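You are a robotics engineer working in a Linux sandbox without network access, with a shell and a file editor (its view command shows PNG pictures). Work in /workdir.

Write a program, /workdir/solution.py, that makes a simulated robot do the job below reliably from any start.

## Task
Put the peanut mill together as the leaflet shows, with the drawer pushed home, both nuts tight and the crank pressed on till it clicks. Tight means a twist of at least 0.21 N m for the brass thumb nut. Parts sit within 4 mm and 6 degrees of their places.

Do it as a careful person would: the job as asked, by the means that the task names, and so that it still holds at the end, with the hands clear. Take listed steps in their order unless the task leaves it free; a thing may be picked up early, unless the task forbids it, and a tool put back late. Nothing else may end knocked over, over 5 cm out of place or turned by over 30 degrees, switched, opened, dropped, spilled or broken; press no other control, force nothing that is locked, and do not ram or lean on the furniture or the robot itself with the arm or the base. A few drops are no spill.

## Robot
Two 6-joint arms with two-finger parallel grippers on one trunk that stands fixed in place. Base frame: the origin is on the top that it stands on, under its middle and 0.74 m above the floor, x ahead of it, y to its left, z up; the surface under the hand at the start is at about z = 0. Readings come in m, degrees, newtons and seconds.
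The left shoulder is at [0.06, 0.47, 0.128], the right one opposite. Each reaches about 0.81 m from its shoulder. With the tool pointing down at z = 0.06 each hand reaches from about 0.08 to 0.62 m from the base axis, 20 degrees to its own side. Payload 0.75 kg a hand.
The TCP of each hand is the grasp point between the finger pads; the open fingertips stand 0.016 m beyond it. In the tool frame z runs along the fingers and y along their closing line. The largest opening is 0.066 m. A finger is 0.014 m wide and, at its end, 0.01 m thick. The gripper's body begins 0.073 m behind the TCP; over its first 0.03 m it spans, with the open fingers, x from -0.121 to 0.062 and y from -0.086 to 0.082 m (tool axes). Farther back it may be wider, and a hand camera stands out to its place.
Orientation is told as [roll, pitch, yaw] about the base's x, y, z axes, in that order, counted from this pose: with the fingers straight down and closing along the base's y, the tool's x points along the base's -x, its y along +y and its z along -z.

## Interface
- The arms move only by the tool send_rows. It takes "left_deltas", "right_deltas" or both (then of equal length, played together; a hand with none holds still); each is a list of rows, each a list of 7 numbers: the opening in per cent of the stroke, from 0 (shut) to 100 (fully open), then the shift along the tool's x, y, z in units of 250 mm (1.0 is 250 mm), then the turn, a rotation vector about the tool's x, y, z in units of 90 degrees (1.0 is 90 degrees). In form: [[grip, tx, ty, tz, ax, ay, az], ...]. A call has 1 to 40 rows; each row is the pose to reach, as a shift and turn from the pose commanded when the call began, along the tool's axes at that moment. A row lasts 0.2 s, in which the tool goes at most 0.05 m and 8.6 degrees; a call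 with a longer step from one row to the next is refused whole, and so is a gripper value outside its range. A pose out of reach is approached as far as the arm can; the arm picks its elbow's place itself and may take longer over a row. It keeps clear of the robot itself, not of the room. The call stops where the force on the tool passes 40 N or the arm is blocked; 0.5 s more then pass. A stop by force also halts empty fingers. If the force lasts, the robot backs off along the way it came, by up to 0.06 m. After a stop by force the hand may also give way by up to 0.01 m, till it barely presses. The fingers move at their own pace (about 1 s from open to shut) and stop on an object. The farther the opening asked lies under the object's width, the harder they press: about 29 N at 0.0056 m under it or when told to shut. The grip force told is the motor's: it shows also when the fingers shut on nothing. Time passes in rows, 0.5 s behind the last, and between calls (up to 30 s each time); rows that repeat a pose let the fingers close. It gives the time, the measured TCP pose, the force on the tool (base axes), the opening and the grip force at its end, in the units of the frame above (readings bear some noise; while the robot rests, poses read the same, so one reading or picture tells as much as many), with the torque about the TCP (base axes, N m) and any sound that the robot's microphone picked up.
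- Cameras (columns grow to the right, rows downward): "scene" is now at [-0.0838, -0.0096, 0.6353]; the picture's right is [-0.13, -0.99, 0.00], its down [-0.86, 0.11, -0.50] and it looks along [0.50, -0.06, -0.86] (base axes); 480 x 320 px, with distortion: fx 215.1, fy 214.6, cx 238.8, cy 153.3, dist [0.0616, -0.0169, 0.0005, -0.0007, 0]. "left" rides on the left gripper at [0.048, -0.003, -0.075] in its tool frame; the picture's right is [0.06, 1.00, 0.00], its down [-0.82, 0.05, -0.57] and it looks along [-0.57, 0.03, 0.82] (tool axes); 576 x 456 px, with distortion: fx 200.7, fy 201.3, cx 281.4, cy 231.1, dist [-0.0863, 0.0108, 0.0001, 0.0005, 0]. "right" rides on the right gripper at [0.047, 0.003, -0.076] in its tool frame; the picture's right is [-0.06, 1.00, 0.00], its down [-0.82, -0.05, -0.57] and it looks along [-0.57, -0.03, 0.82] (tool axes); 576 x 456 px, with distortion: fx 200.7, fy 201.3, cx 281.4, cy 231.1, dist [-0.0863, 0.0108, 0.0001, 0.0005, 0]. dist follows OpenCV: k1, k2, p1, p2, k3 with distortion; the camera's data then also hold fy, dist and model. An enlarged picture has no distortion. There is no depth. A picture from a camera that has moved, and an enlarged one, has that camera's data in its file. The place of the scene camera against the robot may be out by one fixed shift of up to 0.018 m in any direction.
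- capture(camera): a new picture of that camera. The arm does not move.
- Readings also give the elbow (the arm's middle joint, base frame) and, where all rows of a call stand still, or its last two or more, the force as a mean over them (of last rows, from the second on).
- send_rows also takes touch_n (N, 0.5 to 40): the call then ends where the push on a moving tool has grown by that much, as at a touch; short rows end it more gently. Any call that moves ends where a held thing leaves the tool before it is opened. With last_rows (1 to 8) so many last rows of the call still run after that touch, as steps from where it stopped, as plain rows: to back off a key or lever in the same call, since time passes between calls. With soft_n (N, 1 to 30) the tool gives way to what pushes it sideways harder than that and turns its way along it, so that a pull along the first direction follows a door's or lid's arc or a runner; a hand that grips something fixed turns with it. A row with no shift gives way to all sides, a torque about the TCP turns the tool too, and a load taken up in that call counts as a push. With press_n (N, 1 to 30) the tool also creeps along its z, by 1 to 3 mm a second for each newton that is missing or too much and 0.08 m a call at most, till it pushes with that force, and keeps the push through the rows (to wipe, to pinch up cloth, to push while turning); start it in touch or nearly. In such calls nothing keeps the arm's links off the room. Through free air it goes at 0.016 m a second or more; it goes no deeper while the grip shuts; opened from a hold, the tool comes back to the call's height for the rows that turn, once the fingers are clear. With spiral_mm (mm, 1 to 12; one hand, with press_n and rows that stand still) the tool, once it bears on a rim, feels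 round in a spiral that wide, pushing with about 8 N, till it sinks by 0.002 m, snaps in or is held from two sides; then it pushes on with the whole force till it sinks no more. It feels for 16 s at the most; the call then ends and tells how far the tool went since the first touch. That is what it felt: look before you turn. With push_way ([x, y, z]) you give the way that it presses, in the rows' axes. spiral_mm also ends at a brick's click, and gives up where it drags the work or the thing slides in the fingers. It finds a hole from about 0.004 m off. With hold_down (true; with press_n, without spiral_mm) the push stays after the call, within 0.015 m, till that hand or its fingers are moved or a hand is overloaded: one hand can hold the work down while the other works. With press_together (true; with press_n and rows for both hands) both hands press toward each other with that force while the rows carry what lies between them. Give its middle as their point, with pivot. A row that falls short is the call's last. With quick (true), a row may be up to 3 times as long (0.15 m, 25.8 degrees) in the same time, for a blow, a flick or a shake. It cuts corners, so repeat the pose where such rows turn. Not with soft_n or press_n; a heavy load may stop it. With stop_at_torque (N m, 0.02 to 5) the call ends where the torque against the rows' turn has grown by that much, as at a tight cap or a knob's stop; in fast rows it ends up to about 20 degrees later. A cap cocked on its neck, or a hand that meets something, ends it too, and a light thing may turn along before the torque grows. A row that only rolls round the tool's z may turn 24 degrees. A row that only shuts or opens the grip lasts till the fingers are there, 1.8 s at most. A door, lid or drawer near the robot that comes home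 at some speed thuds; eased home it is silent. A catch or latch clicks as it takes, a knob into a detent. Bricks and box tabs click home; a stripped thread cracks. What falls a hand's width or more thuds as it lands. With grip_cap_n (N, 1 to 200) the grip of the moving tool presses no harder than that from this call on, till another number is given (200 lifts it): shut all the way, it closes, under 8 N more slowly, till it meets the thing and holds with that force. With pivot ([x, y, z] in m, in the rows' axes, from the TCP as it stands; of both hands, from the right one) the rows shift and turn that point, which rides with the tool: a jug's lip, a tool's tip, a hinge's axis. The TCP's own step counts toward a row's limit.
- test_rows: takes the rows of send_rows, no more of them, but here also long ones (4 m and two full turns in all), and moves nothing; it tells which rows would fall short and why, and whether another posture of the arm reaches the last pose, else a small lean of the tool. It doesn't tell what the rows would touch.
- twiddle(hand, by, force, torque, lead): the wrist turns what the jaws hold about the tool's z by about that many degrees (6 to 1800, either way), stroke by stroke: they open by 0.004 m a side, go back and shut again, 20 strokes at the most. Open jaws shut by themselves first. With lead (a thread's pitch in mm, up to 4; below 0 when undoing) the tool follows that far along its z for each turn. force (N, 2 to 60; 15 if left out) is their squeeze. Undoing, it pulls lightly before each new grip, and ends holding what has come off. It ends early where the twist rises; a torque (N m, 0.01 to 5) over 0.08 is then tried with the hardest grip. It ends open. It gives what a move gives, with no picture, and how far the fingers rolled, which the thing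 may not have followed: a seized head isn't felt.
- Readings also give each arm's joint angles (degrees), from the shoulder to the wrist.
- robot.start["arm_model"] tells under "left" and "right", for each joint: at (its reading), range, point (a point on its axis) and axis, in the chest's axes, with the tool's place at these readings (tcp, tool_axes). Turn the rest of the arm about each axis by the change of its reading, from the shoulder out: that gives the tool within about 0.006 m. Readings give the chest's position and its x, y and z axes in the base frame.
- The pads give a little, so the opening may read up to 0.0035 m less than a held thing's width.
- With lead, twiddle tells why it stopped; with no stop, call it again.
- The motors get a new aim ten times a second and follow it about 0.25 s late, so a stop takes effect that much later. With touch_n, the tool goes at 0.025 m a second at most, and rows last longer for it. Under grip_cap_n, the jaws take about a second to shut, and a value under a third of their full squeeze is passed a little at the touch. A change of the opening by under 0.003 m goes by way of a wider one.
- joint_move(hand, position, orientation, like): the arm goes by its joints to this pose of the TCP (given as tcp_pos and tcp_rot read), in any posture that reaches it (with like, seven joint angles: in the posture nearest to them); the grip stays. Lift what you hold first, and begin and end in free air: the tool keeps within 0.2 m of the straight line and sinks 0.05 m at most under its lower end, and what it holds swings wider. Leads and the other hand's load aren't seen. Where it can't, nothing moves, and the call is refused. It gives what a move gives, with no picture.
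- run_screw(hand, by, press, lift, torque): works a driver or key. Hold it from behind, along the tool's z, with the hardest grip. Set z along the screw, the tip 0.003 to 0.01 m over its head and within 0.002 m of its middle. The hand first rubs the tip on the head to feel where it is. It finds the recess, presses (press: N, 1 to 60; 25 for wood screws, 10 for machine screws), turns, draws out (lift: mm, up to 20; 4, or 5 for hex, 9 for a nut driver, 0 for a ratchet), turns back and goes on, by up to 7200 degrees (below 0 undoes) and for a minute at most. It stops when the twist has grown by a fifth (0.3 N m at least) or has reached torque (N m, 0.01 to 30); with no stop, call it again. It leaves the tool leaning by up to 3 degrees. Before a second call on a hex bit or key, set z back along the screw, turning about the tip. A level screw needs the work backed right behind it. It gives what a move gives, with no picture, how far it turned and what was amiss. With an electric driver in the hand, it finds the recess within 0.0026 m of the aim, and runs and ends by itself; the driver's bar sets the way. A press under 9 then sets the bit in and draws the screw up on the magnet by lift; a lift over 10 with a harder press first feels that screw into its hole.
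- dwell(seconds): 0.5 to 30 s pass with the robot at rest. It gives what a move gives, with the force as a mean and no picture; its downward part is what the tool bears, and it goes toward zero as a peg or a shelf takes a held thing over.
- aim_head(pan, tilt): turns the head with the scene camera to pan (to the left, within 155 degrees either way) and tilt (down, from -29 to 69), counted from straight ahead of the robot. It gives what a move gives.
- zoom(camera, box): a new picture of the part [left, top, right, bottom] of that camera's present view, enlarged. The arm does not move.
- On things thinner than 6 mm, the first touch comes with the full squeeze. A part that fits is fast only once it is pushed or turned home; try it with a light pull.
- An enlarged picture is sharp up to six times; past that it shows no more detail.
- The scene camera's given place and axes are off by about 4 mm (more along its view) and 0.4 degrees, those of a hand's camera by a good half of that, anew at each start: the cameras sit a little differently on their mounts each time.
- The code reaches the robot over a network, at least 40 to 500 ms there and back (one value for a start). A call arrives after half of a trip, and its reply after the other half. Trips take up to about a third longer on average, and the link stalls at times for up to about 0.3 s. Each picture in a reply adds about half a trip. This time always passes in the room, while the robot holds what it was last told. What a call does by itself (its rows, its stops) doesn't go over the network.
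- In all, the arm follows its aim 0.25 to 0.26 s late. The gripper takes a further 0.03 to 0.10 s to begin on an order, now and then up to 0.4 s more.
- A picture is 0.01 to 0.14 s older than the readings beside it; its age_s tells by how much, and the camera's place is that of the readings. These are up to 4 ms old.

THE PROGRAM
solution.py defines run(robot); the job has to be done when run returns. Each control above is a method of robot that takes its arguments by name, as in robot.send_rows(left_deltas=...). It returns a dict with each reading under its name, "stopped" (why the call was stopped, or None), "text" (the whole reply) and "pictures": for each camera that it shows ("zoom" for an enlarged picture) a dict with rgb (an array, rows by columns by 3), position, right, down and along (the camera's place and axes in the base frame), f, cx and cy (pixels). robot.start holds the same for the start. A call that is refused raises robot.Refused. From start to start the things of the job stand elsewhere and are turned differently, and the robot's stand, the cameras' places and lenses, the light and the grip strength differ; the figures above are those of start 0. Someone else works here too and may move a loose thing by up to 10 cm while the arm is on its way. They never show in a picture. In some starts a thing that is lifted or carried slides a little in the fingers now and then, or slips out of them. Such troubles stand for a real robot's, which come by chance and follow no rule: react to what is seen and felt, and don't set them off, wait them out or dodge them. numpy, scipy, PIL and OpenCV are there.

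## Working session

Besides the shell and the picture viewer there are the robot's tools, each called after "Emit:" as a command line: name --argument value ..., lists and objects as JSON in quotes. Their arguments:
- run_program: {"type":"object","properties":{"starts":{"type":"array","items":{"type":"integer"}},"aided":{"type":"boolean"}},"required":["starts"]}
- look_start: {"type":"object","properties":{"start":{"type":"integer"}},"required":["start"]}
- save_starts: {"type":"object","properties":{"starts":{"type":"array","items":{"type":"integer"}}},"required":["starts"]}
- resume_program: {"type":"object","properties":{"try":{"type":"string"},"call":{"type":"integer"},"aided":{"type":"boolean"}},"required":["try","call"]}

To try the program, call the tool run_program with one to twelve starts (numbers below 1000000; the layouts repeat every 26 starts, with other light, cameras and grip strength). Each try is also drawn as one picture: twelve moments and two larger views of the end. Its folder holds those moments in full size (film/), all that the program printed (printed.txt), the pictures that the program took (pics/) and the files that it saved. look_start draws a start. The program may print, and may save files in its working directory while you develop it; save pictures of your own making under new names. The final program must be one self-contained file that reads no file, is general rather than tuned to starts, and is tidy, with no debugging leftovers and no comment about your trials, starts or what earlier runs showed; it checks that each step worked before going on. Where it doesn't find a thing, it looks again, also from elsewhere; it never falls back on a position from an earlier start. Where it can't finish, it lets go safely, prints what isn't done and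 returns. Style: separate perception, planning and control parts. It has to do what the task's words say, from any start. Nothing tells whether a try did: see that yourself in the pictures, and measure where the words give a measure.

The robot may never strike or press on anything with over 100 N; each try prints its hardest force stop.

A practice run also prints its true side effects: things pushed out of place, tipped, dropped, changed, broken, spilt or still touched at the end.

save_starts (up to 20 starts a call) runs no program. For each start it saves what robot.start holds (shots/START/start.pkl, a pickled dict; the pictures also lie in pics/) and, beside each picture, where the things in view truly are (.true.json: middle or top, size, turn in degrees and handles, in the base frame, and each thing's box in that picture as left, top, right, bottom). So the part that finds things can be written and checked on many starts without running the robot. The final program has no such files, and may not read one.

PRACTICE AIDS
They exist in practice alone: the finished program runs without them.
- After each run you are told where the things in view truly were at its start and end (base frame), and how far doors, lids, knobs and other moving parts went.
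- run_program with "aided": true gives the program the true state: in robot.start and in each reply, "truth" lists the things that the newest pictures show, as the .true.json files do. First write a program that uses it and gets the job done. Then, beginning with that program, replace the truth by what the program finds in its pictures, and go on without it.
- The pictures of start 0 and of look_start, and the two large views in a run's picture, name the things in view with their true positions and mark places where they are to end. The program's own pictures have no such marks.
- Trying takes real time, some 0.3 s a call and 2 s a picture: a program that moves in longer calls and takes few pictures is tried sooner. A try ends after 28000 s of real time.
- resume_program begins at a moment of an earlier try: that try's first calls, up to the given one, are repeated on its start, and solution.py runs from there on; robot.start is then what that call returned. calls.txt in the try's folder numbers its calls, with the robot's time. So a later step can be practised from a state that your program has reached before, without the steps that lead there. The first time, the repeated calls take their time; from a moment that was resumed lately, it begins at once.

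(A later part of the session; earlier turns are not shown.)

```bash
cd /workdir/dev; cat plan.py parts.py link.py
```

```text
# ----------------------------------------------------------------------------
# Planning: paths, clearance and grasps
# ----------------------------------------------------------------------------
ROW_TIME = 0.2
SAG_ROOM = 18 * MM
AWKWARD = 12.0
SHARED_AREA, POLE_ROOM = (vec(0.06, -0.045), vec(0.16, 0.05)), 0.099
DETOURS = [(0.0, 1), (0.07, 1), (0.07, 0), (0.14, 1), (0.14, 0)]


def tool_axes(azimuth, lean=0.0, roll=0.0):
    """Fingers that point down and lean toward the azimuth; with no roll the camera is on the low side."""
    return about(EZ, azimuth) @ about(EY, -lean) @ TOOL_DOWN @ about(EZ, roll)


def cheapest(options):
    return min(options, key=lambda option: option[0])


def bearing(source, target):
    return np.degrees(np.arctan2(target[1] - source[1], target[0] - source[0]))


def straight_path(chain, q, goal, speed, goal_angles=None):
    """Joint angles, one set for each row, that take the tool along a straight line and ease in and out."""
    start = chain.forward(q)
    end = chain.inverse(goal, q) if goal_angles is None else goal_angles
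    if end is None:
        raise Trouble("a pose is out of reach")
    length = max(np.linalg.norm(goal.p - start.p), 0.2 * np.abs(end - q).max())
    count = int(1.3 * length / (speed * ROW_TIME)) + 2
    path = []
    for t in np.arange(1, count + 1) / count:
        share = 0.4 * t + 0.3 * (1 - np.cos(np.pi * t))
        between = q + share * (end - q)
        R = chain.forward(between).R
        along = unit(start.R[:, 2] + share * (goal.R[:, 2] - start.R[:, 2]))
        angles = chain.inverse(Pose(start.p + share * (goal.p - start.p), rot_between(R[:, 2], along) @ R), between)
        path.append(between if angles is None or np.abs(angles - between).max() > 0.8 else angles)
    return path


def path_through(chain, q, stops):
    """Joint angles from the first stop, which lies near q, through the others; None if one is out of reach."""
    angles = [chain.inverse(stops[0], q)] + [chain.natural(stop) for stop in stops[1:]]
    if any(stop is None for stop in angles):
        return None
    path = angles[:1]
    for stop, end in zip(stops[1:], angles[1:]):
        path += straight_path(chain, path[-1], stop, 0.13, end)
    return path


class Planner:
    """Judges poses of a hand against the arm's reach and against everything that is known to stand around."""

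    def __init__(self, sight):
        self.sight, self.belief, self.chains = sight, sight.belief, sight.link.chains
        feet, guards = ([Thing(solids, Pose(chain.shoulder * vec(1, 1, 0))) for chain in self.chains.values()]
                        for solids in (ARM_FOOT, FOOT_GUARD))
        self.fixtures, self.guards = (np.concatenate([thing.cloud(10 * MM) for thing in (Thing(POLE, Pose()), *things)])
                                      for things in (feet, guards))
        self.failed_grasps = []

    def obstacles(self, *without):
        return np.concatenate([self.fixtures] + [thing.cloud(8 * MM) for thing in self.sight.things(*without)])

    @staticmethod
    def clearance(solids, pose, obstacles):
        """How far the solids at that pose stay from the points, up to 30 mm."""
        local, room = pose.inv()(obstacles).T.copy(), 30 * MM
        for solid in solids:
            low, high = solid.corners.min(0)[:, None] - room, solid.corners.max(0)[:, None] + room
            room = solid.distance(local[:, np.all((local > low) & (local < high), 0)].T).min(initial=room)
        return room

    def strain(self, hand, pose):
        """A cost that grows toward the limits of the arm's reach and toward a straight wrist."""
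        q = self.chains[hand].natural(pose)
        if q is None:
            return np.inf
        elbow, forearm, wrist, roll = np.abs(np.degrees(q[2:]))
        excess = vec((55 - elbow) / 15, (elbow - 150) / 15, (forearm - 60) / 30, (22 - wrist) / 10, (roll - 150) / 10)
        return np.sum(np.maximum(excess, 0) ** 2)

    def cost(self, hand, poses, gap, obstacles):
        """How awkward it is for the hand to take these poses. The fingers may come closer than the rest of it."""
        solids, total = gripper(gap), 0.0
        for pose in poses:
            heights = [pose(solid.corners)[:, 2].min() for solid in solids]
            room = min(self.clearance(solids[:2], pose, obstacles) + 8 * MM, 3 * min(heights[:2]) + 5 * MM,
                       self.clearance(solids[2:], pose, obstacles), min(heights[2:]) - 15 * MM,
                       3 * self.clearance(HAND_GUARD, pose, self.guards) - 5 * MM)
            total += self.strain(hand, pose) + (max(0.0, 20 * MM - room) / (7 * MM)) ** 2
        return total

    def viewpoint(self, hand, point):
        """A pose from which the hand's camera looks down at the point."""
        shoulder = self.chains[hand].shoulder
        azimuth, back = bearing(shoulder, point), min(np.linalg.norm((point - shoulder)[:2]) - 0.2, 0.06)
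        return Pose(point * vec(1, 1, 0) + about(EZ, azimuth) @ vec(-back, 0, 0.19), tool_axes(azimuth, 5))

    def grasp_cost(self, hand, grasp, part, obstacles):
        tool = part * grasp.tool
        failures = sum(apart(tool, failed) < 18 * MM for failed in self.failed_grasps)
        return grasp.penalty + 3 * failures + self.cost(
            hand, [tool, backed_off(tool, grasp.standoff)], grasp.opening, obstacles)

    def best_grasp(self, hand, name, part, later_cost=lambda grasp: 0.0):
        """The cost of the least awkward way to take the part at that pose, and that way."""
        obstacles = self.obstacles(hand, name)
        return cheapest((later_cost(grasp) + self.grasp_cost(hand, grasp, part, obstacles), grasp)
                        for grasp in grasps_for(name))

    def bare_spots(self, name):
        """The roomiest bare spot in each row of the area that both hands reach, each after its drawback."""
        (x0, y0), (x1, y1) = SHARED_AREA
        view, obstacles = self.sight.survey("scene", SHARED_AREA), self.obstacles(name, *HANDS)
        disc = level_steps(np.linspace(-22, 22, 7) * MM)[:, :3]

        def rated_spot(x, y):
            room = np.linalg.norm(obstacles[obstacles[:, 2] < 0.06, :2] - (x, y), axis=1).min()
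            bare = view.has_colour(view.project(disc + (x, y, 0)), WALNUT).mean()
            return max(0.0, 55 * MM - room) / (12 * MM) + 30 * (1 - bare) + abs(y) / (30 * MM), Pose((x, y, 0))

        return [cheapest(rated_spot(x, y) for x in np.arange(x0, x1, 0.005) if np.hypot(x, y) > POLE_ROOM)
                for y in np.arange(y0, y1, 0.015)]

    def meeting_place(self, name, giver, grasp, taker):
        """The pose in which a hand puts down a part, held with that grasp, for the taker."""
        obstacles, options = self.obstacles(name, *HANDS), []
        for drawback, spot in self.bare_spots(name):
            taking = self.best_grasp(taker, name, spot, regrasp_cost)[0]
            for place in (upright(spot.p, yaw) for yaw in range(0, 360, 15)):
                options.append((drawback + taking + self.grasp_cost(giver, grasp, place, obstacles), place))
        return cheapest(options)[1]

    def way_to_right(self, name):
        """The hand and the grasp with which to stand a fallen part up, and the pose in which to put it down."""
        part, spots, options = self.belief.pose(name), self.bare_spots(name), []
        obstacles = self.obstacles(name, *HANDS)
        ways = [(self.grasp_cost(hand, grasp, part, obstacles), hand, grasp, attitude)
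                for hand in HANDS for grasp, attitude in righting_grasps(name, part)]
        for taking, hand, grasp, attitude in sorted(ways, key=lambda way: way[0])[:4]:
            standing = resting(SHAPES[name].solids, attitude).pose
            for drawback, spot in spots:
                for place in (upright(spot.p, yaw) * standing for yaw in range(0, 360, 20)):
                    placing = drawback + self.grasp_cost(hand, grasp, place, obstacles)
                    options.append((taking + placing, hand, grasp, place))
        cost, *way = cheapest(options)
        if cost > 2 * AWKWARD:
            raise Trouble(f"the {name} has fallen where it cannot be taken")
        return way

    def drawer_pitch(self, hand, tool_in_drawer):
        """The least awkward pitch at which to bring in the drawer, held in that way, and its cost."""
        mill, obstacles = self.belief.pose("body"), self.obstacles(hand, "drawer")
        front = [Block(solid.cloud(10 * MM) / MM, UNKNOWN) for solid in (DRAWER[0], DRAWER[-1])]
        rated = []
        for pitch in (0, 15, 28, 40):
            poses = [mill * drawer_entry(level, pitch) for level in vec(10, 0, -10, -18, -26) * MM]
            room = min(self.clearance(front, pose, self.fixtures) for pose in poses)
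            holding = self.cost(hand, [pose * tool_in_drawer for pose in poses[::2]], 0.0, obstacles)
            rated.append((pitch / 20 + (max(0.0, 10 * MM - room) / (3 * MM)) ** 2 + holding, pitch))
        return min(rated)

    def way_to_push(self, hand, short):
        """The least awkward side, azimuth and lean at which to push the drawer that last stretch."""
        mill, obstacles = self.belief.pose("body"), self.obstacles(hand, "drawer")
        ways = [(side, azimuth, lean) for side in (1, -1) for azimuth in (0, -15, 15, 30) for lean in (20, 10, 0, -10)]
        return min(ways, key=lambda way: (20 - way[2]) / 40 + self.cost(
            hand, [mill * drawer_push(distance, *way) for distance in (short + 8 * MM, short / 2, 0)], 0.0, obstacles))

    def route(self, hand, goal, gap, load=None):
        """Joint angles that take the hand up and across to a place over the goal, clear of everything."""
        chain, q = self.chains[hand], self.belief.angles[hand] + self.belief.joint_error(hand)
        start = chain.forward(q)
        solids, obstacles = gripper(gap), self.obstacles(hand, load)
        if load is not None:
            solids = solids + [Block(start.inv()(self.sight.thing(load).cloud(20 * MM)) / MM, UNKNOWN)]
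        roomiest = (-np.inf, None)
        for detour, turn_early in DETOURS:
            for height in min(start.p[2], goal.p[2]) + np.r_[-1, np.arange(0, 0.25, 0.015)]:
                stops = [Pose(np.r_[pose.p[:2], max(pose.p[2], height)], pose.R)
                         for pose in (start, goal.shifted(SAG_ROOM * EZ))]
                if detour:
                    stops.insert(1, Pose((stops[0].p + stops[1].p) / 2 + detour * EX, stops[turn_early].R))
                across = path_through(chain, q, stops)
                if across is None:
                    break
                rooms = [self.clearance(solids, chain.forward(angles), obstacles) for angles in across]
                path = (straight_path(chain, q, stops[0], 0.1) if stops[0].p[2] > start.p[2] else []) + across[1:]
                if min(rooms) >= max(4 * MM, min(25 * MM, rooms[0] - 3 * MM, rooms[-1] - 3 * MM)):
                    return path
                if min(rooms) > roomiest[0] + 1 * MM:
                    roomiest = min(rooms), path
        if roomiest[0] < 4 * MM:
            raise Trouble(f"there is no free way for the {hand} hand")
        return roomiest[1]
# ----------------------------------------------------------------------------
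# Planning: how each part is held and where it goes
# ----------------------------------------------------------------------------
@dataclass
class Grasp:
    """A hand's pose in the part's frame, the opening to come with, and how wide the part is there."""
    tool: Pose
    opening: float
    width: float
    standoff: float
    penalty: float = 0.0


@dataclass
class Seat:
    """A part's place in the mill's frame, and its way there.

    It is brought to the level `hover`, has to find its way at each of the `entries`, and runs along its `guides`.
    """
    place: Pose
    hover: float
    entries: tuple
    guides: tuple


def seat_at(place, hover, entries, guides=()):
    return Seat(Pose(vec(*place) * MM), hover * MM, tuple(vec(*entries) * MM), guides)


SEATS = {"drawer": seat_at((-56.1, 0, 14), 10, [0]),
         "ring": seat_at((0, 0, 74), 99, [81.1]),
         "spindle": seat_at((0, 0, 76), 158, [125.2], ["ring"]),
         "hopper": seat_at((0, 0, 96), 212, [110]),
         "near nut": seat_at((0, STUD_Y, 100.3), 128, [110], ["hopper"]),
         "far nut": seat_at((0, -STUD_Y, 100.3), 128, [110], ["hopper"]),
         "cover": seat_at((0, 0, 145), 212, [194, 178], ["hopper", "spindle"]),
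         "crank": seat_at((0, 0, 178), 212, [194], ["cover", "spindle"])}
MOUTH, SLOT_HEIGHT, DRAWER_BACK = -55 * MM, 47 * MM, vec(97, 0, 40) * MM


def pinching(point, axes, pinch=PINCH):
    """The tool's pose that has the middle of its pads at the point (mm)."""
    return Pose(vec(*point) * MM - axes @ pinch, axes)


def grasps_for(name):
    """The ways to take a part that stands upright."""
    circle = range(0, 360, 15)
    if name == "drawer":
        return [Grasp(pinching((22, side * 38.3, 30), tool_axes(0, lean)), 30 * MM, 3.4 * MM, 50 * MM,
                      0.3 * (side < 0) + lean / 60) for side in (1, -1) for lean in (0, 12, 24)]
    if name == "ring":
        return [Grasp(pinching((0, 0, 19), tool_axes(turn, 25)), FULL_GAP, 56 * MM, 45 * MM) for turn in circle]
    if name == "spindle":
        return [Grasp(pinching((0, 0, 58), tool_axes(turn, 30)), 50 * MM, 18 * MM, 55 * MM) for turn in circle]
    if name == "hopper":
        return [Grasp(pinching(about(EZ, turn) @ vec(-41, 0, 44), tool_axes(turn, 16, -90)), 28 * MM, 6 * MM,
                      50 * MM) for turn in circle]
    if name == "cover":
        return [Grasp(pinching((0, 0, 21.5), tool_axes(turn, 30)), 56 * MM, 30 * MM, 45 * MM) for turn in circle]
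    if name == "crank":
        return [Grasp(pinching((0, 0, 13), tool_axes(90, 20)), 50 * MM, 25.8 * MM, 45 * MM)]
    return [nut_grasp(turn, lean) for lean in (0, -12, -22) for turn in circle]


def nut_grasp(turn, lean=0):
    """Only a grasp from straight above serves for screwing; a leaning one gets a nut out of a tight corner."""
    return Grasp(pinching((0, 0, 15), tool_axes(turn, lean), PINCH * EZ), 44 * MM, 27.6 * MM, 45 * MM, abs(lean) / 20)


def regrasp_cost(grasp):
    """A nut that is held with a lean has to be put down and taken anew."""
    return 7.0 * (grasp.penalty > 0)


def righting_grasps(name, part):
    """The ways to take the spindle or a nut that has fallen over, each with the attitude in which to put it down.

    The fingers close along a level line and swing about it. A nut needs less than a right angle: it tips the rest.
    """
    usual, up = grasps_for(name)[0], part.R[2]
    heights, swing = ((58, 42, 74, 90), 110) if name == "spindle" else ((12,), 77)
    floor = Thing(SHAPES[name].solids, part).cloud(5 * MM)[:, 2].min()
    points = [height * EZ + up * max(0.0, 13 - (part(height * MM * EZ)[2] - floor) / MM) for height in heights]
    turns = range(0, 360, 45) if part.lean > 160 else [bearing(up, (0, 0))]
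    return [(Grasp(pinching(point, tool_axes(turn, part.lean - back, roll)), usual.width + 18 * MM, usual.width, 45 * MM),
             about(EY, max(0.0, part.lean - swing)) @ about(EZ, -turn))
            for point in points for turn in turns for back, roll in ((22, 0), (32, 0), (35, 180), (45, 180))]


def backed_off(tool, distance):
    return tool.shifted(-distance * tool.R[:, 2])


def tool_for(place, tool_in_part, azimuth=None):
    """The tool's pose that puts the part at the place; a round part is turned so as to give the azimuth."""
    tool = place * tool_in_part
    if azimuth is None:
        return tool
    turn = about(place.R[:, 2], azimuth - bearing(tool.R[:, 0], (0, 0)))
    return Pose(place.p + turn @ (tool.p - place.p), turn @ tool.R)


def drawer_entry(level, pitch):
    """The drawer's pose in the mill's frame with the top of its back that far outside the mouth.

    It enters with its knob raised by `pitch` degrees, which clears the pole, and is level once it is well inside.
    """
    tilt = np.radians(pitch) * np.clip(1 + level / (26 * MM), 0, 1)
    height = DRAWER_BACK[2] * np.cos(tilt)
    slack = SLOT_HEIGHT - height + min(level, 0) * np.tan(tilt)
    back = vec(MOUTH - level, 0, SEATS["drawer"].place.p[2] + min(slack / 2, 3.2 * MM) + height)
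    return Pose(back, rot(tilt * EY)) * Pose(-DRAWER_BACK)


def drawer_push(short, side, azimuth, lean):
    """The shut hand's pose in the mill's frame at the drawer's front, with the drawer that far short of home.

    It bears on one side of the knob. It has the given lean near the pole, and leans back as it nears the mill.
    """
    axes = tool_axes(azimuth, np.interp(short, (5 * MM, 50 * MM), (20, lean)))
    return SEATS["drawer"].place.shifted(-short * EX) * pinching((-16.6, side * 26, 38), axes)


def level_of(name, pose):
    """How far a part at that pose in the mill's frame has come along its way in; the level falls as it goes."""
    return MOUTH - pose(DRAWER_BACK)[0] if name == "drawer" else pose.p[2]


def way_in(name):
    """Poses in the mill's frame at which a part may rest that has been let go over its place."""
    seat, outward = SEATS[name], -EX if name == "drawer" else EZ
    length = seat.entries[0] - level_of(name, seat.place)
    return [seat.place.shifted(outward * step) for step in np.linspace(0, length, int(length / (12 * MM)) + 2)]


def off_line(name, pose):
    """How far a part at that pose in the mill's frame is beside its way in."""
    return np.linalg.norm(np.delete(pose.p - SEATS[name].place.p, 0 if name == "drawer" else 2))
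# ----------------------------------------------------------------------------
# Control: the link to the robot
# ----------------------------------------------------------------------------
class Link:
    """Makes the robot's calls and passes the newest joint readings on to the belief."""

    def __init__(self, robot):
        self.robot, self.readings, self.sounds = robot, robot.start, ""
        self.chains = {hand: Chain(robot.start, hand) for hand in HANDS}
        self.belief = Belief(self.chains, {hand: self._angles(hand) for hand in HANDS})

    def _angles(self, hand):
        """The joint readings, refined by the finer reading of the tool's pose."""
        rough = np.radians(self.readings[hand + "_joint angles"])[Chain.MOVING]
        fine = self.chains[hand].inverse(read_pose(self.readings, hand), rough)
        return rough if fine is None or np.abs(fine - rough).max() > 0.05 else fine

    def call(self, name, **arguments):
        try:
            reply = getattr(self.robot, name)(**arguments)
        except self.robot.Refused as refusal:
            raise Trouble(f"the robot refused a call: {refusal}") from refusal
        if "clock" in reply:
            self.readings = reply
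            self.sounds += "".join(line for line in reply["text"].splitlines() if line.startswith("heard"))
            for hand in HANDS:
                self.belief.read_joints(hand, self._angles(hand))
        return reply

    @property
    def has_clicked(self):
        return "snap" in self.sounds or "click" in self.sounds

    def gap(self, hand):
        return self.readings[hand + "_finger_gap"]
```

```bash
cd /workdir/dev; cat arm.py devtail.py
```

```text
# ----------------------------------------------------------------------------
# Control: moving an arm
# ----------------------------------------------------------------------------
FULL_GAP = 66 * MM
TREMOR = np.radians(0.16)
ROLL_STEP = 23.0


def dead_band(chain, q):
    """How far a command has to lead each joint before it moves; the shoulder's grows with the load on it."""
    points = chain.links(q)[1]
    return np.radians([0.31, 0.05 + 1.5 * np.linalg.norm((points[4] - points[1])[:2]), 0.45, 0.18, 0.18, 0.23])


class Friction:
    """Learns each soft joint's sag and the size of its dead band from moves in free air (a Kalman filter)."""

    def __init__(self):
        self.sag, self.scale = np.zeros(6), np.ones(6)
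        self.P = np.array([np.diag([np.radians(0.4), 0.2]) ** 2] * 6)

    def loosen(self, sag, scale=0.0):
        self.P[:, 0, 0] += np.radians(sag) ** 2
        self.P[:, 1, 1] += scale ** 2

    def learn(self, lead, sense, band):
        """Take in by how much the command leads the joints at the end of a move."""
        surprise = lead - self.sag - sense * band * self.scale
        H, noise = np.c_[np.ones(6), sense * band], (TREMOR + band * (1 - np.abs(sense))) ** 2
        if np.any(surprise ** 2 > 16 * (np.einsum("ja,jab,jb->j", H, self.P, H) + noise)):
            self.loosen(np.degrees(surprise))
        PH = np.einsum("jab,jb->ja", self.P, H)
        gain = PH / (np.sum(H * PH, 1) + noise)[:, None]
        self.scale = np.clip(self.scale + gain[:, 1] * surprise, 0.5, 1.8)
        self.sag = self.sag + gain[:, 0] * surprise
        self.P -= gain[:, :, None] * PH[:, None, :]


class Arm:
    """One arm. Poses given to it are true ones: it allows for the joints' offsets and for their friction."""

    def __init__(self, link, hand):
        self.link, self.hand = link, hand
        self.belief, self.chain = link.belief, link.chains[hand]
        self.friction, self.sense = Friction(), np.zeros(6)
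        self.aim = self.angles.copy()
        self.opening = FULL_GAP

    @property
    def angles(self):
        return self.belief.angles[self.hand]

    @property
    def true_angles(self):
        return self.angles + self.belief.joint_error(self.hand)

    @property
    def pose(self):
        return self.belief.pose(self.hand)

    @property
    def gap(self):
        return self.link.gap(self.hand)

    @property
    def squeeze(self):
        return self.link.readings[self.hand + "_grip_force"]

    def send(self, poses, openings=None, **options):
        """Send rows, given as poses relative to the commanded pose."""
        grips = np.clip(100 * np.array(openings or [self.opening] * len(poses)) / FULL_GAP, 0, 100)
        rows = [np.r_[grip, pose.p / 0.25, rotvec_of(pose.R) / (np.pi / 2)].tolist() for grip, pose in zip(grips, poses)]
        return self.link.call("send_rows", **{self.hand + "_deltas": rows}, **options)

    def set_opening(self, opening):
        self.opening = opening
        self.friction.loosen(0.15)
        return self.send([Pose()] * 2)

    def lead(self, q):
        return self.friction.sag + self.sense * self.friction.scale * dead_band(self.chain, q)

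    def forget_aim(self):
        """A stop sets the command to the measured pose."""
        self.friction.loosen(0.3)
        self.aim = self.angles.copy()

    def check(self, reply):
        if reply["stopped"]:
            self.forget_aim()
            raise Trouble(f"the {self.hand} arm was stopped: {reply['stopped']}")
        if "out of reach" in reply["text"]:
            self.forget_aim()
            raise Trouble(f"the {self.hand} arm fell short")

    def follow(self, path, touching=False, **options):
        """Go through the true joint angles of the path."""
        targets = np.array(path) - self.belief.joint_error(self.hand)
        before, commands = self.angles.copy(), []
        for previous, target in zip([before, *targets], targets):
            self.sense = np.clip(self.sense + (target - previous) / (0.4 * TREMOR), -1, 1)
            commands.append(target + self.lead(target))
        commands = self._subdivided(commands) + commands[-1:]
        for first in range(0, len(commands), 40):
            part, origin = commands[first:first + 40], self.chain.forward(self.aim).inv()
            reply = self.send([origin * self.chain.forward(q) for q in part], **options)
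            self.aim = part[-1]
            self.check(reply)
        moved = np.linalg.norm(self.angles - before)
        self.friction.loosen(0.9 * moved, 0.06 * moved)
        if not touching:
            self.friction.learn(self.aim - self.angles, self.sense, dead_band(self.chain, self.angles))
        return reply

    def _subdivided(self, commands):
        """The commands with more put between them where a step would be too long for one row."""
        result = []
        for a, b in zip([self.aim, *commands], commands):
            step = self.chain.forward(b).minus(self.chain.forward(a))
            pieces = int(max(np.linalg.norm(step[:3]) / 0.042, np.linalg.norm(step[3:]) / 0.13)) + 1
            result += list(np.linspace(a, b, pieces + 1)[1:])
        return result

    def glide(self, *goals, speed=0.04, touching=False):
        """Move the tool in straight lines through the goals, at about that many metres a second."""
        path = [self.true_angles]
        for goal in goals:
            path += straight_path(self.chain, path[-1], goal, speed)
        return self.follow(path[1:], touching)

    def settle(self, goal, tolerance=1.6 * MM, speed=0.04):
        """Move to a pose in free air and correct it a few times."""
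        for _ in range(3):
            if apart(self.pose, goal) > tolerance:
                self.glide(goal, speed=speed)

    def roll(self, pose, *steps):
        """Aim at the pose and roll the wrist by each (degrees, opening) of the steps, the fingers moving first.

        Rolling shakes the other joints' friction loose, so their commands get no lead.
        """
        q = self.chain.inverse(pose, self.true_angles)
        if q is None:
            raise Trouble("a pose is out of reach")
        self.sense, free = np.zeros(6), steps[-1][1] > self.gap or len(steps) > 1
        start = np.r_[(q - self.belief.joint_error(self.hand) + self.lead(q))[:5], self.aim[5]]
        shift = self.chain.forward(self.aim).inv() * self.chain.forward(start)
        rows, openings, turned = [Pose()], [steps[0][1]], 0.0
        for degrees, self.opening in steps:
            angles = np.linspace(turned, turned + degrees, int(np.ceil(abs(degrees) / ROLL_STEP)) + 1)
            rows += [shift * Pose(R=about(EZ, angle)) for angle in (*angles, angles[-1])]
            openings += [self.opening] * (len(angles) + 1)
            turned = angles[-1]
        reply = self.send(rows, openings)
        way = np.sign(self.chain.links(start)[2][5] @ self.chain.forward(start).R[:, 2])
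        self.aim = start + np.eye(6)[5] * way * np.radians(turned)
        self.check(reply)
        if free:
            lead = np.r_[(self.aim - self.angles)[:5], self.friction.sag[5]]
            self.friction.loosen(0.1)
            self.friction.learn(lead, self.sense, dead_band(self.chain, q))

    def twist_until(self, torque, degrees):
        """Shut the fingers and roll the wrist, by so many degrees at most. Returns whether it met that torque."""
        angles, self.opening = np.linspace(0, degrees, int(degrees / 7) + 2), 0.0
        reply = self.send([Pose(R=about(EZ, angle)) for angle in (0, *angles)], stop_at_torque=torque)
        if reply["stopped"]:
            self.forget_aim()
        else:
            self.aim = self.chain.inverse(self.chain.forward(self.aim) * Pose(R=about(EZ, degrees)), self.angles)
        return "torque" in (reply["stopped"] or "")


# ============================ DEV ONLY ============================
import pickle as _pk, time as _time, traceback as _tb, base64 as _b64, zlib as _zl
np.set_printoptions(suppress=True, precision=2, linewidth=200)
class _D: calls=0; pics=0; job=None; log=open('log.txt','w'); views=[]; cur=None; truth=None
def _say(*a):
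    print('[%d %.0fs]'%(_D.calls,_D.job.link.readings['clock'] if _D.job else 0),*a,file=_D.log,flush=True)
def _wrap(cls,name):
    def deco(f):
        orig=getattr(cls,name); setattr(cls,name,lambda self,*a,**k:f(orig,self,*a,**k))
    return deco
def _p6(P): return '%s %s'%((P.p*1000).round(1),np.degrees(rotvec_of(P.R)).round(1))
def _s6(s): return '%s %s'%((s[:3]*1000).round(1),np.degrees(s[3:]).round(1))
@_wrap(Link,'call')
def _(orig,self,name,**k):
    _D.calls+=1; r=orig(self,name,**k)
    if r.get('truth'): _D.truth=r['truth']
    extra=[l for l in r['text'].split('\n') if not l.startswith(('clock','left_','right_','chest','head pan','left joints','right joints'))]
    if name not in('zoom','capture') and (extra or r['stopped']): _say('   ',name,{a:b for a,b in k.items() if 'deltas' not in a and a!='push_way'},' / '.join(extra)[:500], '' if r['stopped'] is None or r['stopped'] in r['text'] else r['stopped'])
    return r
def _held(self): return [_p6(self.belief.pose('body').inv()*self.belief.pose(n)) for n,p in self.belief.parent.items() if p==self.hand and n in SHAPES]
@_wrap(Arm,'follow')
def _(orig,self,path,touching=False,**k):
    goal=self.chain.forward(path[-1]); d=np.linalg.norm(goal.p-self.pose.p)*1000
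    try: return orig(self,path,touching,**k)
    finally:
        R=self.link.readings
        _say('  move',self.hand[0],'T' if touching else ' ','%5.1f'%d,'to',(goal.p*1000).round(0),'err',_s6(self.pose.minus(goal)),'F',np.array(R[self.hand+'_force']).round(0),'gap %.1f'%(self.gap*1000),*_held(self),
             *(('dq',np.degrees(self.true_angles-path[-1]).round(2),self.friction.scale.round(2),np.degrees(self.friction.sag).round(1)) if DEV.get('dq') else ()))
@_wrap(Arm,'set_opening')
def _(orig,self,o):
    r=orig(self,o); _say('  grip',self.hand[0],'%.0f'%(o*1000),'gap %.1f'%(self.gap*1000),'force',r[self.hand+'_grip_force']); return r
@_wrap(Arm,'twist_until')
def _(orig,self,*a,**k):
    P=self.pose; ok=orig(self,*a,**k); r=self.link.readings
    _say('  twist',self.hand[0],ok,'turned',_s6(self.pose.minus(P)),'torque',r[self.hand+'_wrist_torque'],'gap %.1f'%(self.gap*1000),r[self.hand+'_grip_force']); _nuts(self); return ok
def _nuts(arm):
    if DEV.get('nuts'):
        arm.link.call('capture',camera=arm.hand); _say('      nut',[(t['yaw'],t['tilt'],t['foot_top_z'][0]) for t in _D.truth if 'thumb' in t['name'] and np.linalg.norm(t['centre']-arm.pose.p)<.04])
@_wrap(Arm,'roll')
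def _(orig,self,*a,**k):
    t=self.link.readings['clock']; tw=orig(self,*a,**k); r=self.link.readings
    _say('  roll',self.hand[0],[round(x[0]) for x in a[1:]],'pinch',_p6(self.belief.pose('body').inv()*self.pose*Pose(PINCH*EZ,TOOL_DOWN)),'F',np.array(r[self.hand+'_force']).round(0),'gap %.1f'%(self.gap*1000),r[self.hand+'_grip_force'],'%.1fs'%(r['clock']-t)); _nuts(self)
def _flush():
    if _D.cur is not None: cv2.imwrite('v%03d.jpg'%_D.cur[2],_D.cur[1]); _D.cur=None
@_wrap(Sight,'picture')
def _(orig,self,*a,**k):
    _flush(); v=orig(self,*a,**k); v.number=_D.calls
    _D.views.append((_D.calls,v.camera,_pk.dumps(_state(_D.job))))
    return v
_hunt=hunt_pose; _last=[]
def hunt_pose(*a,**k):
    f=_hunt(*a,**k); _last.append(f); return f
@_wrap(Sight,'measure')
def _(orig,self,view,name,slack=None,**kw):
    before=self.belief.pose(view.camera).inv()*self.belief.pose(name); _last.clear(); t=_time.time()
    ok=orig(self,view,name,slack,**kw)
    cam=self.belief.pose(view.camera); view.pose=cam; now=self.belief.pose(name); step=now.minus(cam*before)
    rel='' if name in HANDS or name=='body' or not self.belief.knows('body') else 'in mill '+_p6(self.belief.pose('body').inv()*now)
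    _say(' see',view.camera[:5],name,'OK' if ok else 'FAIL',' '.join('%.2f/%d'%(f.support,f.count) for f in _last),'moved',_s6(step),rel,'f%.0f %.1fs'%(view.f[0],_time.time()-t))
    if _D.cur is None or _D.cur[0] is not view:
        _flush(); _D.cur=[view,cv2.resize(view.rgb[:,:,::-1].copy(),None,fx=1.5,fy=1.5,interpolation=cv2.INTER_CUBIC),view.number]
    th=Thing(fingertips(self.link.gap(name)),now) if name in HANDS else self.thing(name)
    o=Outline(view,th,self.things(name))
    if len(o):
        for p in (o.in_picture(now)[0]+.5)*1.5-.5: cv2.circle(_D.cur[1],(int(p[0]*16),int(p[1]*16)),14,((255,255,0) if name=='body' else (0,255,0)) if ok else (0,0,255),-1,cv2.LINE_AA,4)
    return ok
@_wrap(Sight,'tell_apart')
def _(orig,self,hand,name,suspects,*parent):
    global hunt_pose
    keep=hunt_pose; fits=[]
    def hunt_pose(*a): f=keep(*a); fits.append(f); return f
    try: return orig(self,hand,name,suspects,*parent)
    finally:
        hunt_pose=keep; _pk.dump([(t.pose.p,t.pose.R) for t in suspects],open('suspects%d.pkl'%_D.calls,'wb'))
        _say(' apart',name,(suspects[0].middle*1000).round(),' '.join('%.2f/%.0f'%(f.support,f.pose.lean) for f in sorted(fits[:len(suspects)],key=lambda f:-f.support)))
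@_wrap(Planner,'way_to_right')
def _(orig,self,name):
    hand,grasp,place=orig(self,name); _say(' righting',hand,*[np.degrees(self.chains[hand].natural(p*grasp.tool)).round() for p in (self.belief.pose(name),place)],_p6(place)); return hand,grasp,place
def _state(job):
    b=job.belief
    return dict(x=b.x,P=b.P,slots=b.slots,nominal={k:(v.p,v.R) for k,v in b.nominal.items()},parent=b.parent,angles=b.angles,
                arms={h:(a.aim,a.opening,a.sense,vars(a.friction)) for h,a in job.arms.items()},gaps={h:job.link.gap(h) for h in HANDS},calls=_D.calls,
                extra={k:v for k,v in vars(job).items() if k not in('link','belief','sight','planner','arms','grasp','taken_from')},taken=job.taken_from and (job.taken_from.p,job.taken_from.R),
                grasp=job.grasp and {**vars(job.grasp),'tool':(job.grasp.tool.p,job.grasp.tool.R)})
def _restore(job,s):
    b=job.belief; b.x,b.P,b.slots,b.parent,b.angles=s['x'],s['P'],s['slots'],s['parent'],s['angles']; b.nominal={k:Pose(*v) for k,v in s['nominal'].items()}
    for h,v in s['arms'].items():
        a=job.arms[h]; a.aim,a.opening=v[:2]
        if len(v)>2: a.sense=v[2]; vars(a.friction).update(v[3] if 'scale' in v[3] else {})
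    if s.get('grasp'): job.grasp=Grasp(**{**s['grasp'],'tool':Pose(*s['grasp']['tool'])})
    job.taken_from=s.get('taken') and Pose(*s['taken'])
    _D.calls=s['calls']; vars(job).update(s['extra'])
    if 'calibrated' not in s['extra']: job.calibrated=set(HANDS)
def checkpoint(label):
    st={k:v for k,v in _D.start.items() if k!='truth'}; st['pictures']={c:{**p,'rgb':np.zeros_like(p['rgb'])} for c,p in st['pictures'].items()}
    open('ck%d.bin'%_D.calls,'wb').write(_zl.compress(_pk.dumps((st,_state(_D.job))))); _say('=== checkpoint',_D.calls,label,'offsets',*[np.degrees(_D.job.belief.joint_error(h)).round(1) for h in HANDS])
def truth(*names):
    names=[" nut" if n=="nut" else n for n in names]
    for t in _D.truth or []:
        if any(n in t['name'] for n in names): _say('   truth',{k:v for k,v in t.items() if k not in('box','size')})
@_wrap(Job,'__init__')
def _(orig,self,robot):
    if DEV.get('state'):
        st,s=_pk.loads(_zl.decompress(_b64.b64decode(DEV['state']))); now=robot.start; robot.start=st; _D.start=st
        orig(self,robot); _D.job=self; _restore(self,s)
        if 'clock' in now: self.link.readings=now
        else: self.link.readings=robot.dwell(seconds=0.5); _D.calls+=1
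    else:
        _D.start=robot.start; orig(self,robot); _D.job=self
for _n in DEV.get('trace',()):
    def _mk(n):
        @_wrap(Job,n)
        def _(orig,self,*a,**k):
            if n in DEV.get('marks',()): checkpoint('%s %s'%(n,[x for x in a if isinstance(x,str)]))
            else: _say('---',n,[x for x in a if isinstance(x,str)])
            if n=='recover' and _D.truth:
                self.link.call('capture',camera='scene'); truth(a[0].split()[-1])
            try: return orig(self,*a,**k)
            except Trouble as e: _say('!!! trouble in',n,':',e); raise
    if hasattr(Job,_n): _mk(_n)
@_wrap(Job,'attempt')
def _(orig,self,step,name):
    if name in self.done: self.done.remove(name); return
    return orig(self,step,name)
_run=globals().get('trial',run)
def run(robot):
    t=_time.time()
    try: _run(robot)
    except Exception as e: _say(repr(e) if isinstance(e,Trouble) else _tb.format_exc()); print(_tb.format_exc()[-200:])
    finally:
        _flush()
        if _D.job: checkpoint('end')
        _pk.dump(_D.views,open('views.pkl','wb')); _say('real time %.0f'%(_time.time()-t))
```

```bash
cd /workdir/dev; sed -n 1,260p job.py
```

```text
# ----------------------------------------------------------------------------
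# The job
# ----------------------------------------------------------------------------
TRIES = 7
STROKE, FREE_STROKES, MOST_STROKES = 64.0, 34, 70
THREAD_START, DESCENT, TIGHT = 108 * MM, 1.25 * MM * STROKE / 360, 0.22
NUTS = ("near nut", "far nut")
CAN_BE_RIGHTED = ("spindle", *NUTS)
SEEN_FROM_ABOVE = ("drawer", "hopper", "cover", "crank")
REST = {"left": Pose((0.30, 0.40, 0.24), tool_axes(-15)), "right": Pose((0.30, -0.36, 0.24), tool_axes(25))}
OVERVIEW = {"left": Pose((0.20, 0.22, 0.25), tool_axes(-50)), "right": Pose((0.20, -0.22, 0.25), tool_axes(50))}


class Job:
    def __init__(self, robot):
        self.link = Link(robot)
        self.belief = self.link.belief
        self.sight = Sight(self.link)
        self.planner = Planner(self.sight)
        self.arms = {hand: Arm(self.link, hand) for hand in HANDS}
        self.grasp, self.taken_from = None, None
        self.calibrated, self.done = set(), []

    # Looking ----------------------------------------------------------------
    def survey(self, needed):
        """Find the mill and the loose parts from above. For what is needed, look again and through the hands."""
        loose = [name for name in SEARCH_ORDER if name not in self.done and not self.is_held(name)]
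        missing = self.sight.take_stock("scene", loose)
        if missing:
            for hand in HANDS:
                self.rest(hand)
            missing = self.sight.take_stock("scene", missing)
        for hand in HANDS:
            if {"body", needed} & set(missing) and self.load(hand) is None:
                self.travel(hand, OVERVIEW[hand])
                missing = self.sight.take_stock(hand, missing, [hand])
                self.rest(hand)
        if "body" in missing:
            raise Trouble("the mill is not to be seen")

    def inspect(self, name):
        """Find out from close by how a part lies that may have fallen over."""
        for half in own_half_first(name):
            for hand in HANDS:
                self.rest(hand)
            for suspects in self.sight.suspects(name, half)[:4]:
                self.use(half)
                self.travel(half, self.planner.viewpoint(half, suspects[0].middle))
                if self.sight.tell_apart(half, name, suspects):
                    return

    def calibrate(self, hand):
        """Show the mill and the fingers to the hand's camera."""
        self.travel(hand, self.planner.viewpoint(hand, self.belief.pose("body").p))
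        tips = self.belief.pose(hand)([(0, y, z) for y in (-0.045, 0.045) for z in (0, 0.02)])
        view = self.sight.picture(hand, np.r_[self.sight.thing("body").cloud(0.05), tips], 15 * MM)
        if not (self.sight.measure(view, hand) and self.sight.measure(view, "body", NUDGED)):
            raise Trouble("the mill is not where it was")

    def inspect_mill(self, name):
        """Look whether a part has come to rest on its way into the mill."""
        mill = self.belief.pose("body")
        self.sight.tell_apart("scene", name, [Thing(SHAPES[name].solids, mill * pose) for pose in way_in(name)], "body")

    def sees(self, hand, name, slack):
        view = self.sight.picture(hand, self.sight.thing(name).cloud(0.02), 14 * MM)
        return self.sight.measure(view, name, slack)

    def look_at(self, hand, name, slack=NUDGED):
        if not self.sees(hand, name, slack):
            self.belief.forget(name)
            raise Trouble(f"the {name} is not where it was")

    def look_at_work(self, hand, name):
        """Measure the held part against the mill, from the hand and, where it shows, from above."""
        seat, seen = SEATS[name], set()
        target = seat.place.p * vec(1, 1, 0)
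        around = self.belief.pose("body")([target + vec(x, y, 73) * MM for x in (-50, 50) for y in (-50, 50)])
        points = np.r_[self.sight.thing(name).cloud(0.02), around]
        for camera in (hand, "scene") if name in SEEN_FROM_ABOVE else (hand,):
            if camera == "scene":
                points = np.r_[points, self.sight.thing("body").cloud(0.05)]
            view = self.sight.picture(camera, points, 8 * MM)
            for part, slack in (("body", NUDGED), *((guide, ROCKED) for guide in seat.guides), (name, SLIPPED)):
                if self.sight.measure(view, part, slack):
                    seen.add(part)
        if name not in seen or len(seen) < 2:
            raise Trouble(f"the mill or the {name} is not to be seen")

    def check_seated(self, hand, name):
        """Look whether the part sits in its place; in case of doubt look from above as well."""
        seat = self.belief.pose("body") * SEATS[name].place
        self.belief.put(name, Pose(seat.p, self.belief.pose("body").R @ self.squared(name)), spread(1.2, 1.5, 2), "body")
        for camera in (hand, "scene"):
            view = self.sight.picture(camera, self.sight.thing(name).cloud(0.02), 30 * MM if camera == hand else 0.07)
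            self.sight.measure(view, "body")
            if self.sight.measure(view, name, SLIPPED) and self.is_seated(name):
                return
            self.rest(hand)
        raise Trouble(f"the {name} does not sit in its place")

    # What is known ----------------------------------------------------------
    def load(self, hand):
        return next((name for name in SEATS if self.belief.parent.get(name) == hand), None)

    def is_held(self, name):
        return self.belief.parent.get(name) in HANDS

    def holding(self, hand, name):
        """The tool's pose in the frame of the part that it holds."""
        return self.belief.pose(name).inv() * self.belief.pose(hand)

    def has_swung(self, hand, name):
        """Whether a held part has turned so far in the fingers that it has to be taken anew."""
        return np.linalg.norm(self.holding(hand, name).minus(self.grasp.tool)[3:]) > np.radians(12)

    def in_mill(self, name):
        return self.belief.pose("body").inv() * self.belief.pose(name)

    def level(self, name):
        return level_of(name, self.in_mill(name))

    def squared(self, name):
        """The nearest turn in the mill's frame at which the part fits its place."""
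        yaw, period = self.in_mill(name).yaw, SHAPES[name].period
        return about(EZ, yaw - wrap(yaw, period) if period else yaw)

    def is_seated(self, name):
        miss = self.in_mill(name).minus(Pose(SEATS[name].place.p, self.squared(name)))
        return np.linalg.norm(miss[:3]) < 3.4 * MM and np.linalg.norm(miss[3:]) < np.radians(5)

    def has_entered(self, name):
        """Whether the part has been let go somewhere along its way in."""
        return (not self.is_held(name) and off_line(name, self.in_mill(name)) < 6 * MM
                and self.level(name) < SEATS[name].entries[-1] + 1 * MM)

    # Moving -----------------------------------------------------------------
    def travel(self, hand, goal):
        arm = self.arms[hand]
        arm.follow(self.planner.route(hand, goal, max(arm.gap, arm.opening), self.load(hand)))
        arm.glide(goal, speed=0.07)

    def at_rest(self, hand):
        return np.linalg.norm(self.arms[hand].pose.p - REST[hand].p) < 0.05

    def rest(self, hand):
        if not self.at_rest(hand):
            self.travel(hand, REST[hand])

    def use(self, hand):
        """Get the other hand out of the way, and this one ready for work."""
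        self.rest(HANDS[hand == "left"])
        if hand not in self.calibrated:
            self.calibrate(hand)
            self.calibrated.add(hand)

    def reach(self, hand, name, grasp):
        """Put the open fingers around a part."""
        arm = self.arms[hand]
        self.grasp, arm.opening = grasp, grasp.opening
        self.travel(hand, backed_off(self.belief.pose(name) * grasp.tool, grasp.standoff))
        self.look_at(hand, name)
        arm.settle(backed_off(self.belief.pose(name) * grasp.tool, 0.6 * grasp.standoff), 3 * MM)
        self.look_at(hand, name)
        goal = self.belief.pose(name) * grasp.tool
        self.planner.failed_grasps.append(goal)
        arm.glide(goal, speed=0.03, touching=True)
        if (goal.p - arm.pose.p) @ goal.R[:, 2] > 5 * MM:
            raise Trouble(f"the fingers do not get down to the {name}")
        arm.settle(goal, speed=0.03)

    def is_gripping(self, hand):
        return abs(self.arms[hand].gap - self.grasp.width) < 2.6 * MM

    def lift(self, hand, name, grasp):
        arm = self.arms[hand]
        self.reach(hand, name, grasp)
        arm.set_opening(0.0)
        if not self.is_gripping(hand):
            raise Trouble(f"the {name} is not in the fingers")
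        self.planner.failed_grasps.clear()
        if self.belief.parent[name] is None:
            self.taken_from = self.belief.pose(name)
        self.belief.put(name, self.belief.pose(name), spread(1.5, 2, 2), hand)
        arm.glide(arm.pose.shifted(30 * MM * EZ))

    def pick(self, hand, name, later_cost=lambda grasp: 0.0):
        """Lift a part in the least awkward way, unless the hand has it already."""
        if self.load(hand) != name:
            self.lift(hand, name, self.planner.best_grasp(hand, name, self.belief.pose(name), later_cost)[1])

    def release(self, hand, name, onto=None):
        arm, grasp = self.arms[hand], self.grasp
        self.belief.put(name, self.belief.pose(name), spread(1.5, 1.5, 2), onto)
        arm.set_opening(min(grasp.opening, grasp.width + 16 * MM))
        arm.glide(backed_off(arm.pose, grasp.standoff), speed=0.05)

    def put_down(self, hand, name, place):
        arm = self.arms[hand]

        def tool(lift):
            return place.shifted(lift * EZ) * self.holding(hand, name)

        self.travel(hand, tool(30 * MM))
        self.sees(hand, name, SLIPPED)
        arm.glide(tool(12 * MM))
        for lift in vec(2, -2, -5, -8) * MM:
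            arm.glide(tool(lift), speed=0.015, touching=True)
            if arm.pose.p[2] - tool(lift).p[2] > 1.5 * MM and lift < 0:
                break
        self.release(hand, name)

    def put_back(self, hand):
        """Put the held part down where it came from or, if it topples easily, on the bare table."""
        name, place = self.load(hand), self.taken_from
        if name in CAN_BE_RIGHTED:
            place = self.planner.meeting_place(name, hand, replace(self.grasp, tool=self.holding(hand, name)), hand)
        self.put_down(hand, name, place)

    def able_hand(self, name, liked):
        """The hand that holds the part or reaches it; the liked one if both do."""
        if self.is_held(name):
            return self.belief.parent[name]
        return min(HANDS, key=lambda hand: self.planner.best_grasp(hand, name, self.belief.pose(name))[0]
                   - AWKWARD * (hand == liked))

    def hand_over(self, name, taker):
        """Get a nut into a hand, held from straight above. If it stands badly for that, it is moved first."""
        for _ in range(3):
            giver = self.able_hand(name, taker)
            self.use(giver)
            self.pick(giver, name, lambda grasp: regrasp_cost(grasp) * (giver == taker))
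            if giver == taker and not regrasp_cost(self.grasp):
                return
            self.put_down(giver, name, self.planner.meeting_place(name, giver, self.grasp, taker))
            self.rest(giver)
        raise Trouble(f"the {taker} hand cannot take the {name}")

    def choose_nuts(self):
        """The nuts are alike: the one that the left hand takes more easily becomes the near one."""
        if all(self.belief.knows(name) and self.belief.parent[name] is None for name in NUTS):
            near, far = (self.planner.best_grasp("left", name, self.belief.pose(name), regrasp_cost)[0] for name in NUTS)
            if far < near:
                self.belief.swap(*NUTS)

    def stand_up(self, name):
        hand, grasp, place = self.planner.way_to_right(name)
        self.use(hand)
        self.lift(hand, name, grasp)
        self.put_down(hand, name, place)
        self.rest(hand)
        self.belief.forget(name)
        self.survey(name)

    # Fitting ----------------------------------------------------------------
    def aiming(self, hand, name, azimuth):
        """A function for the tool's pose that has the held part upright over its seat, at a given level."""
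        seat = SEATS[name]

        def tool(level, aside=(0, 0)):
```

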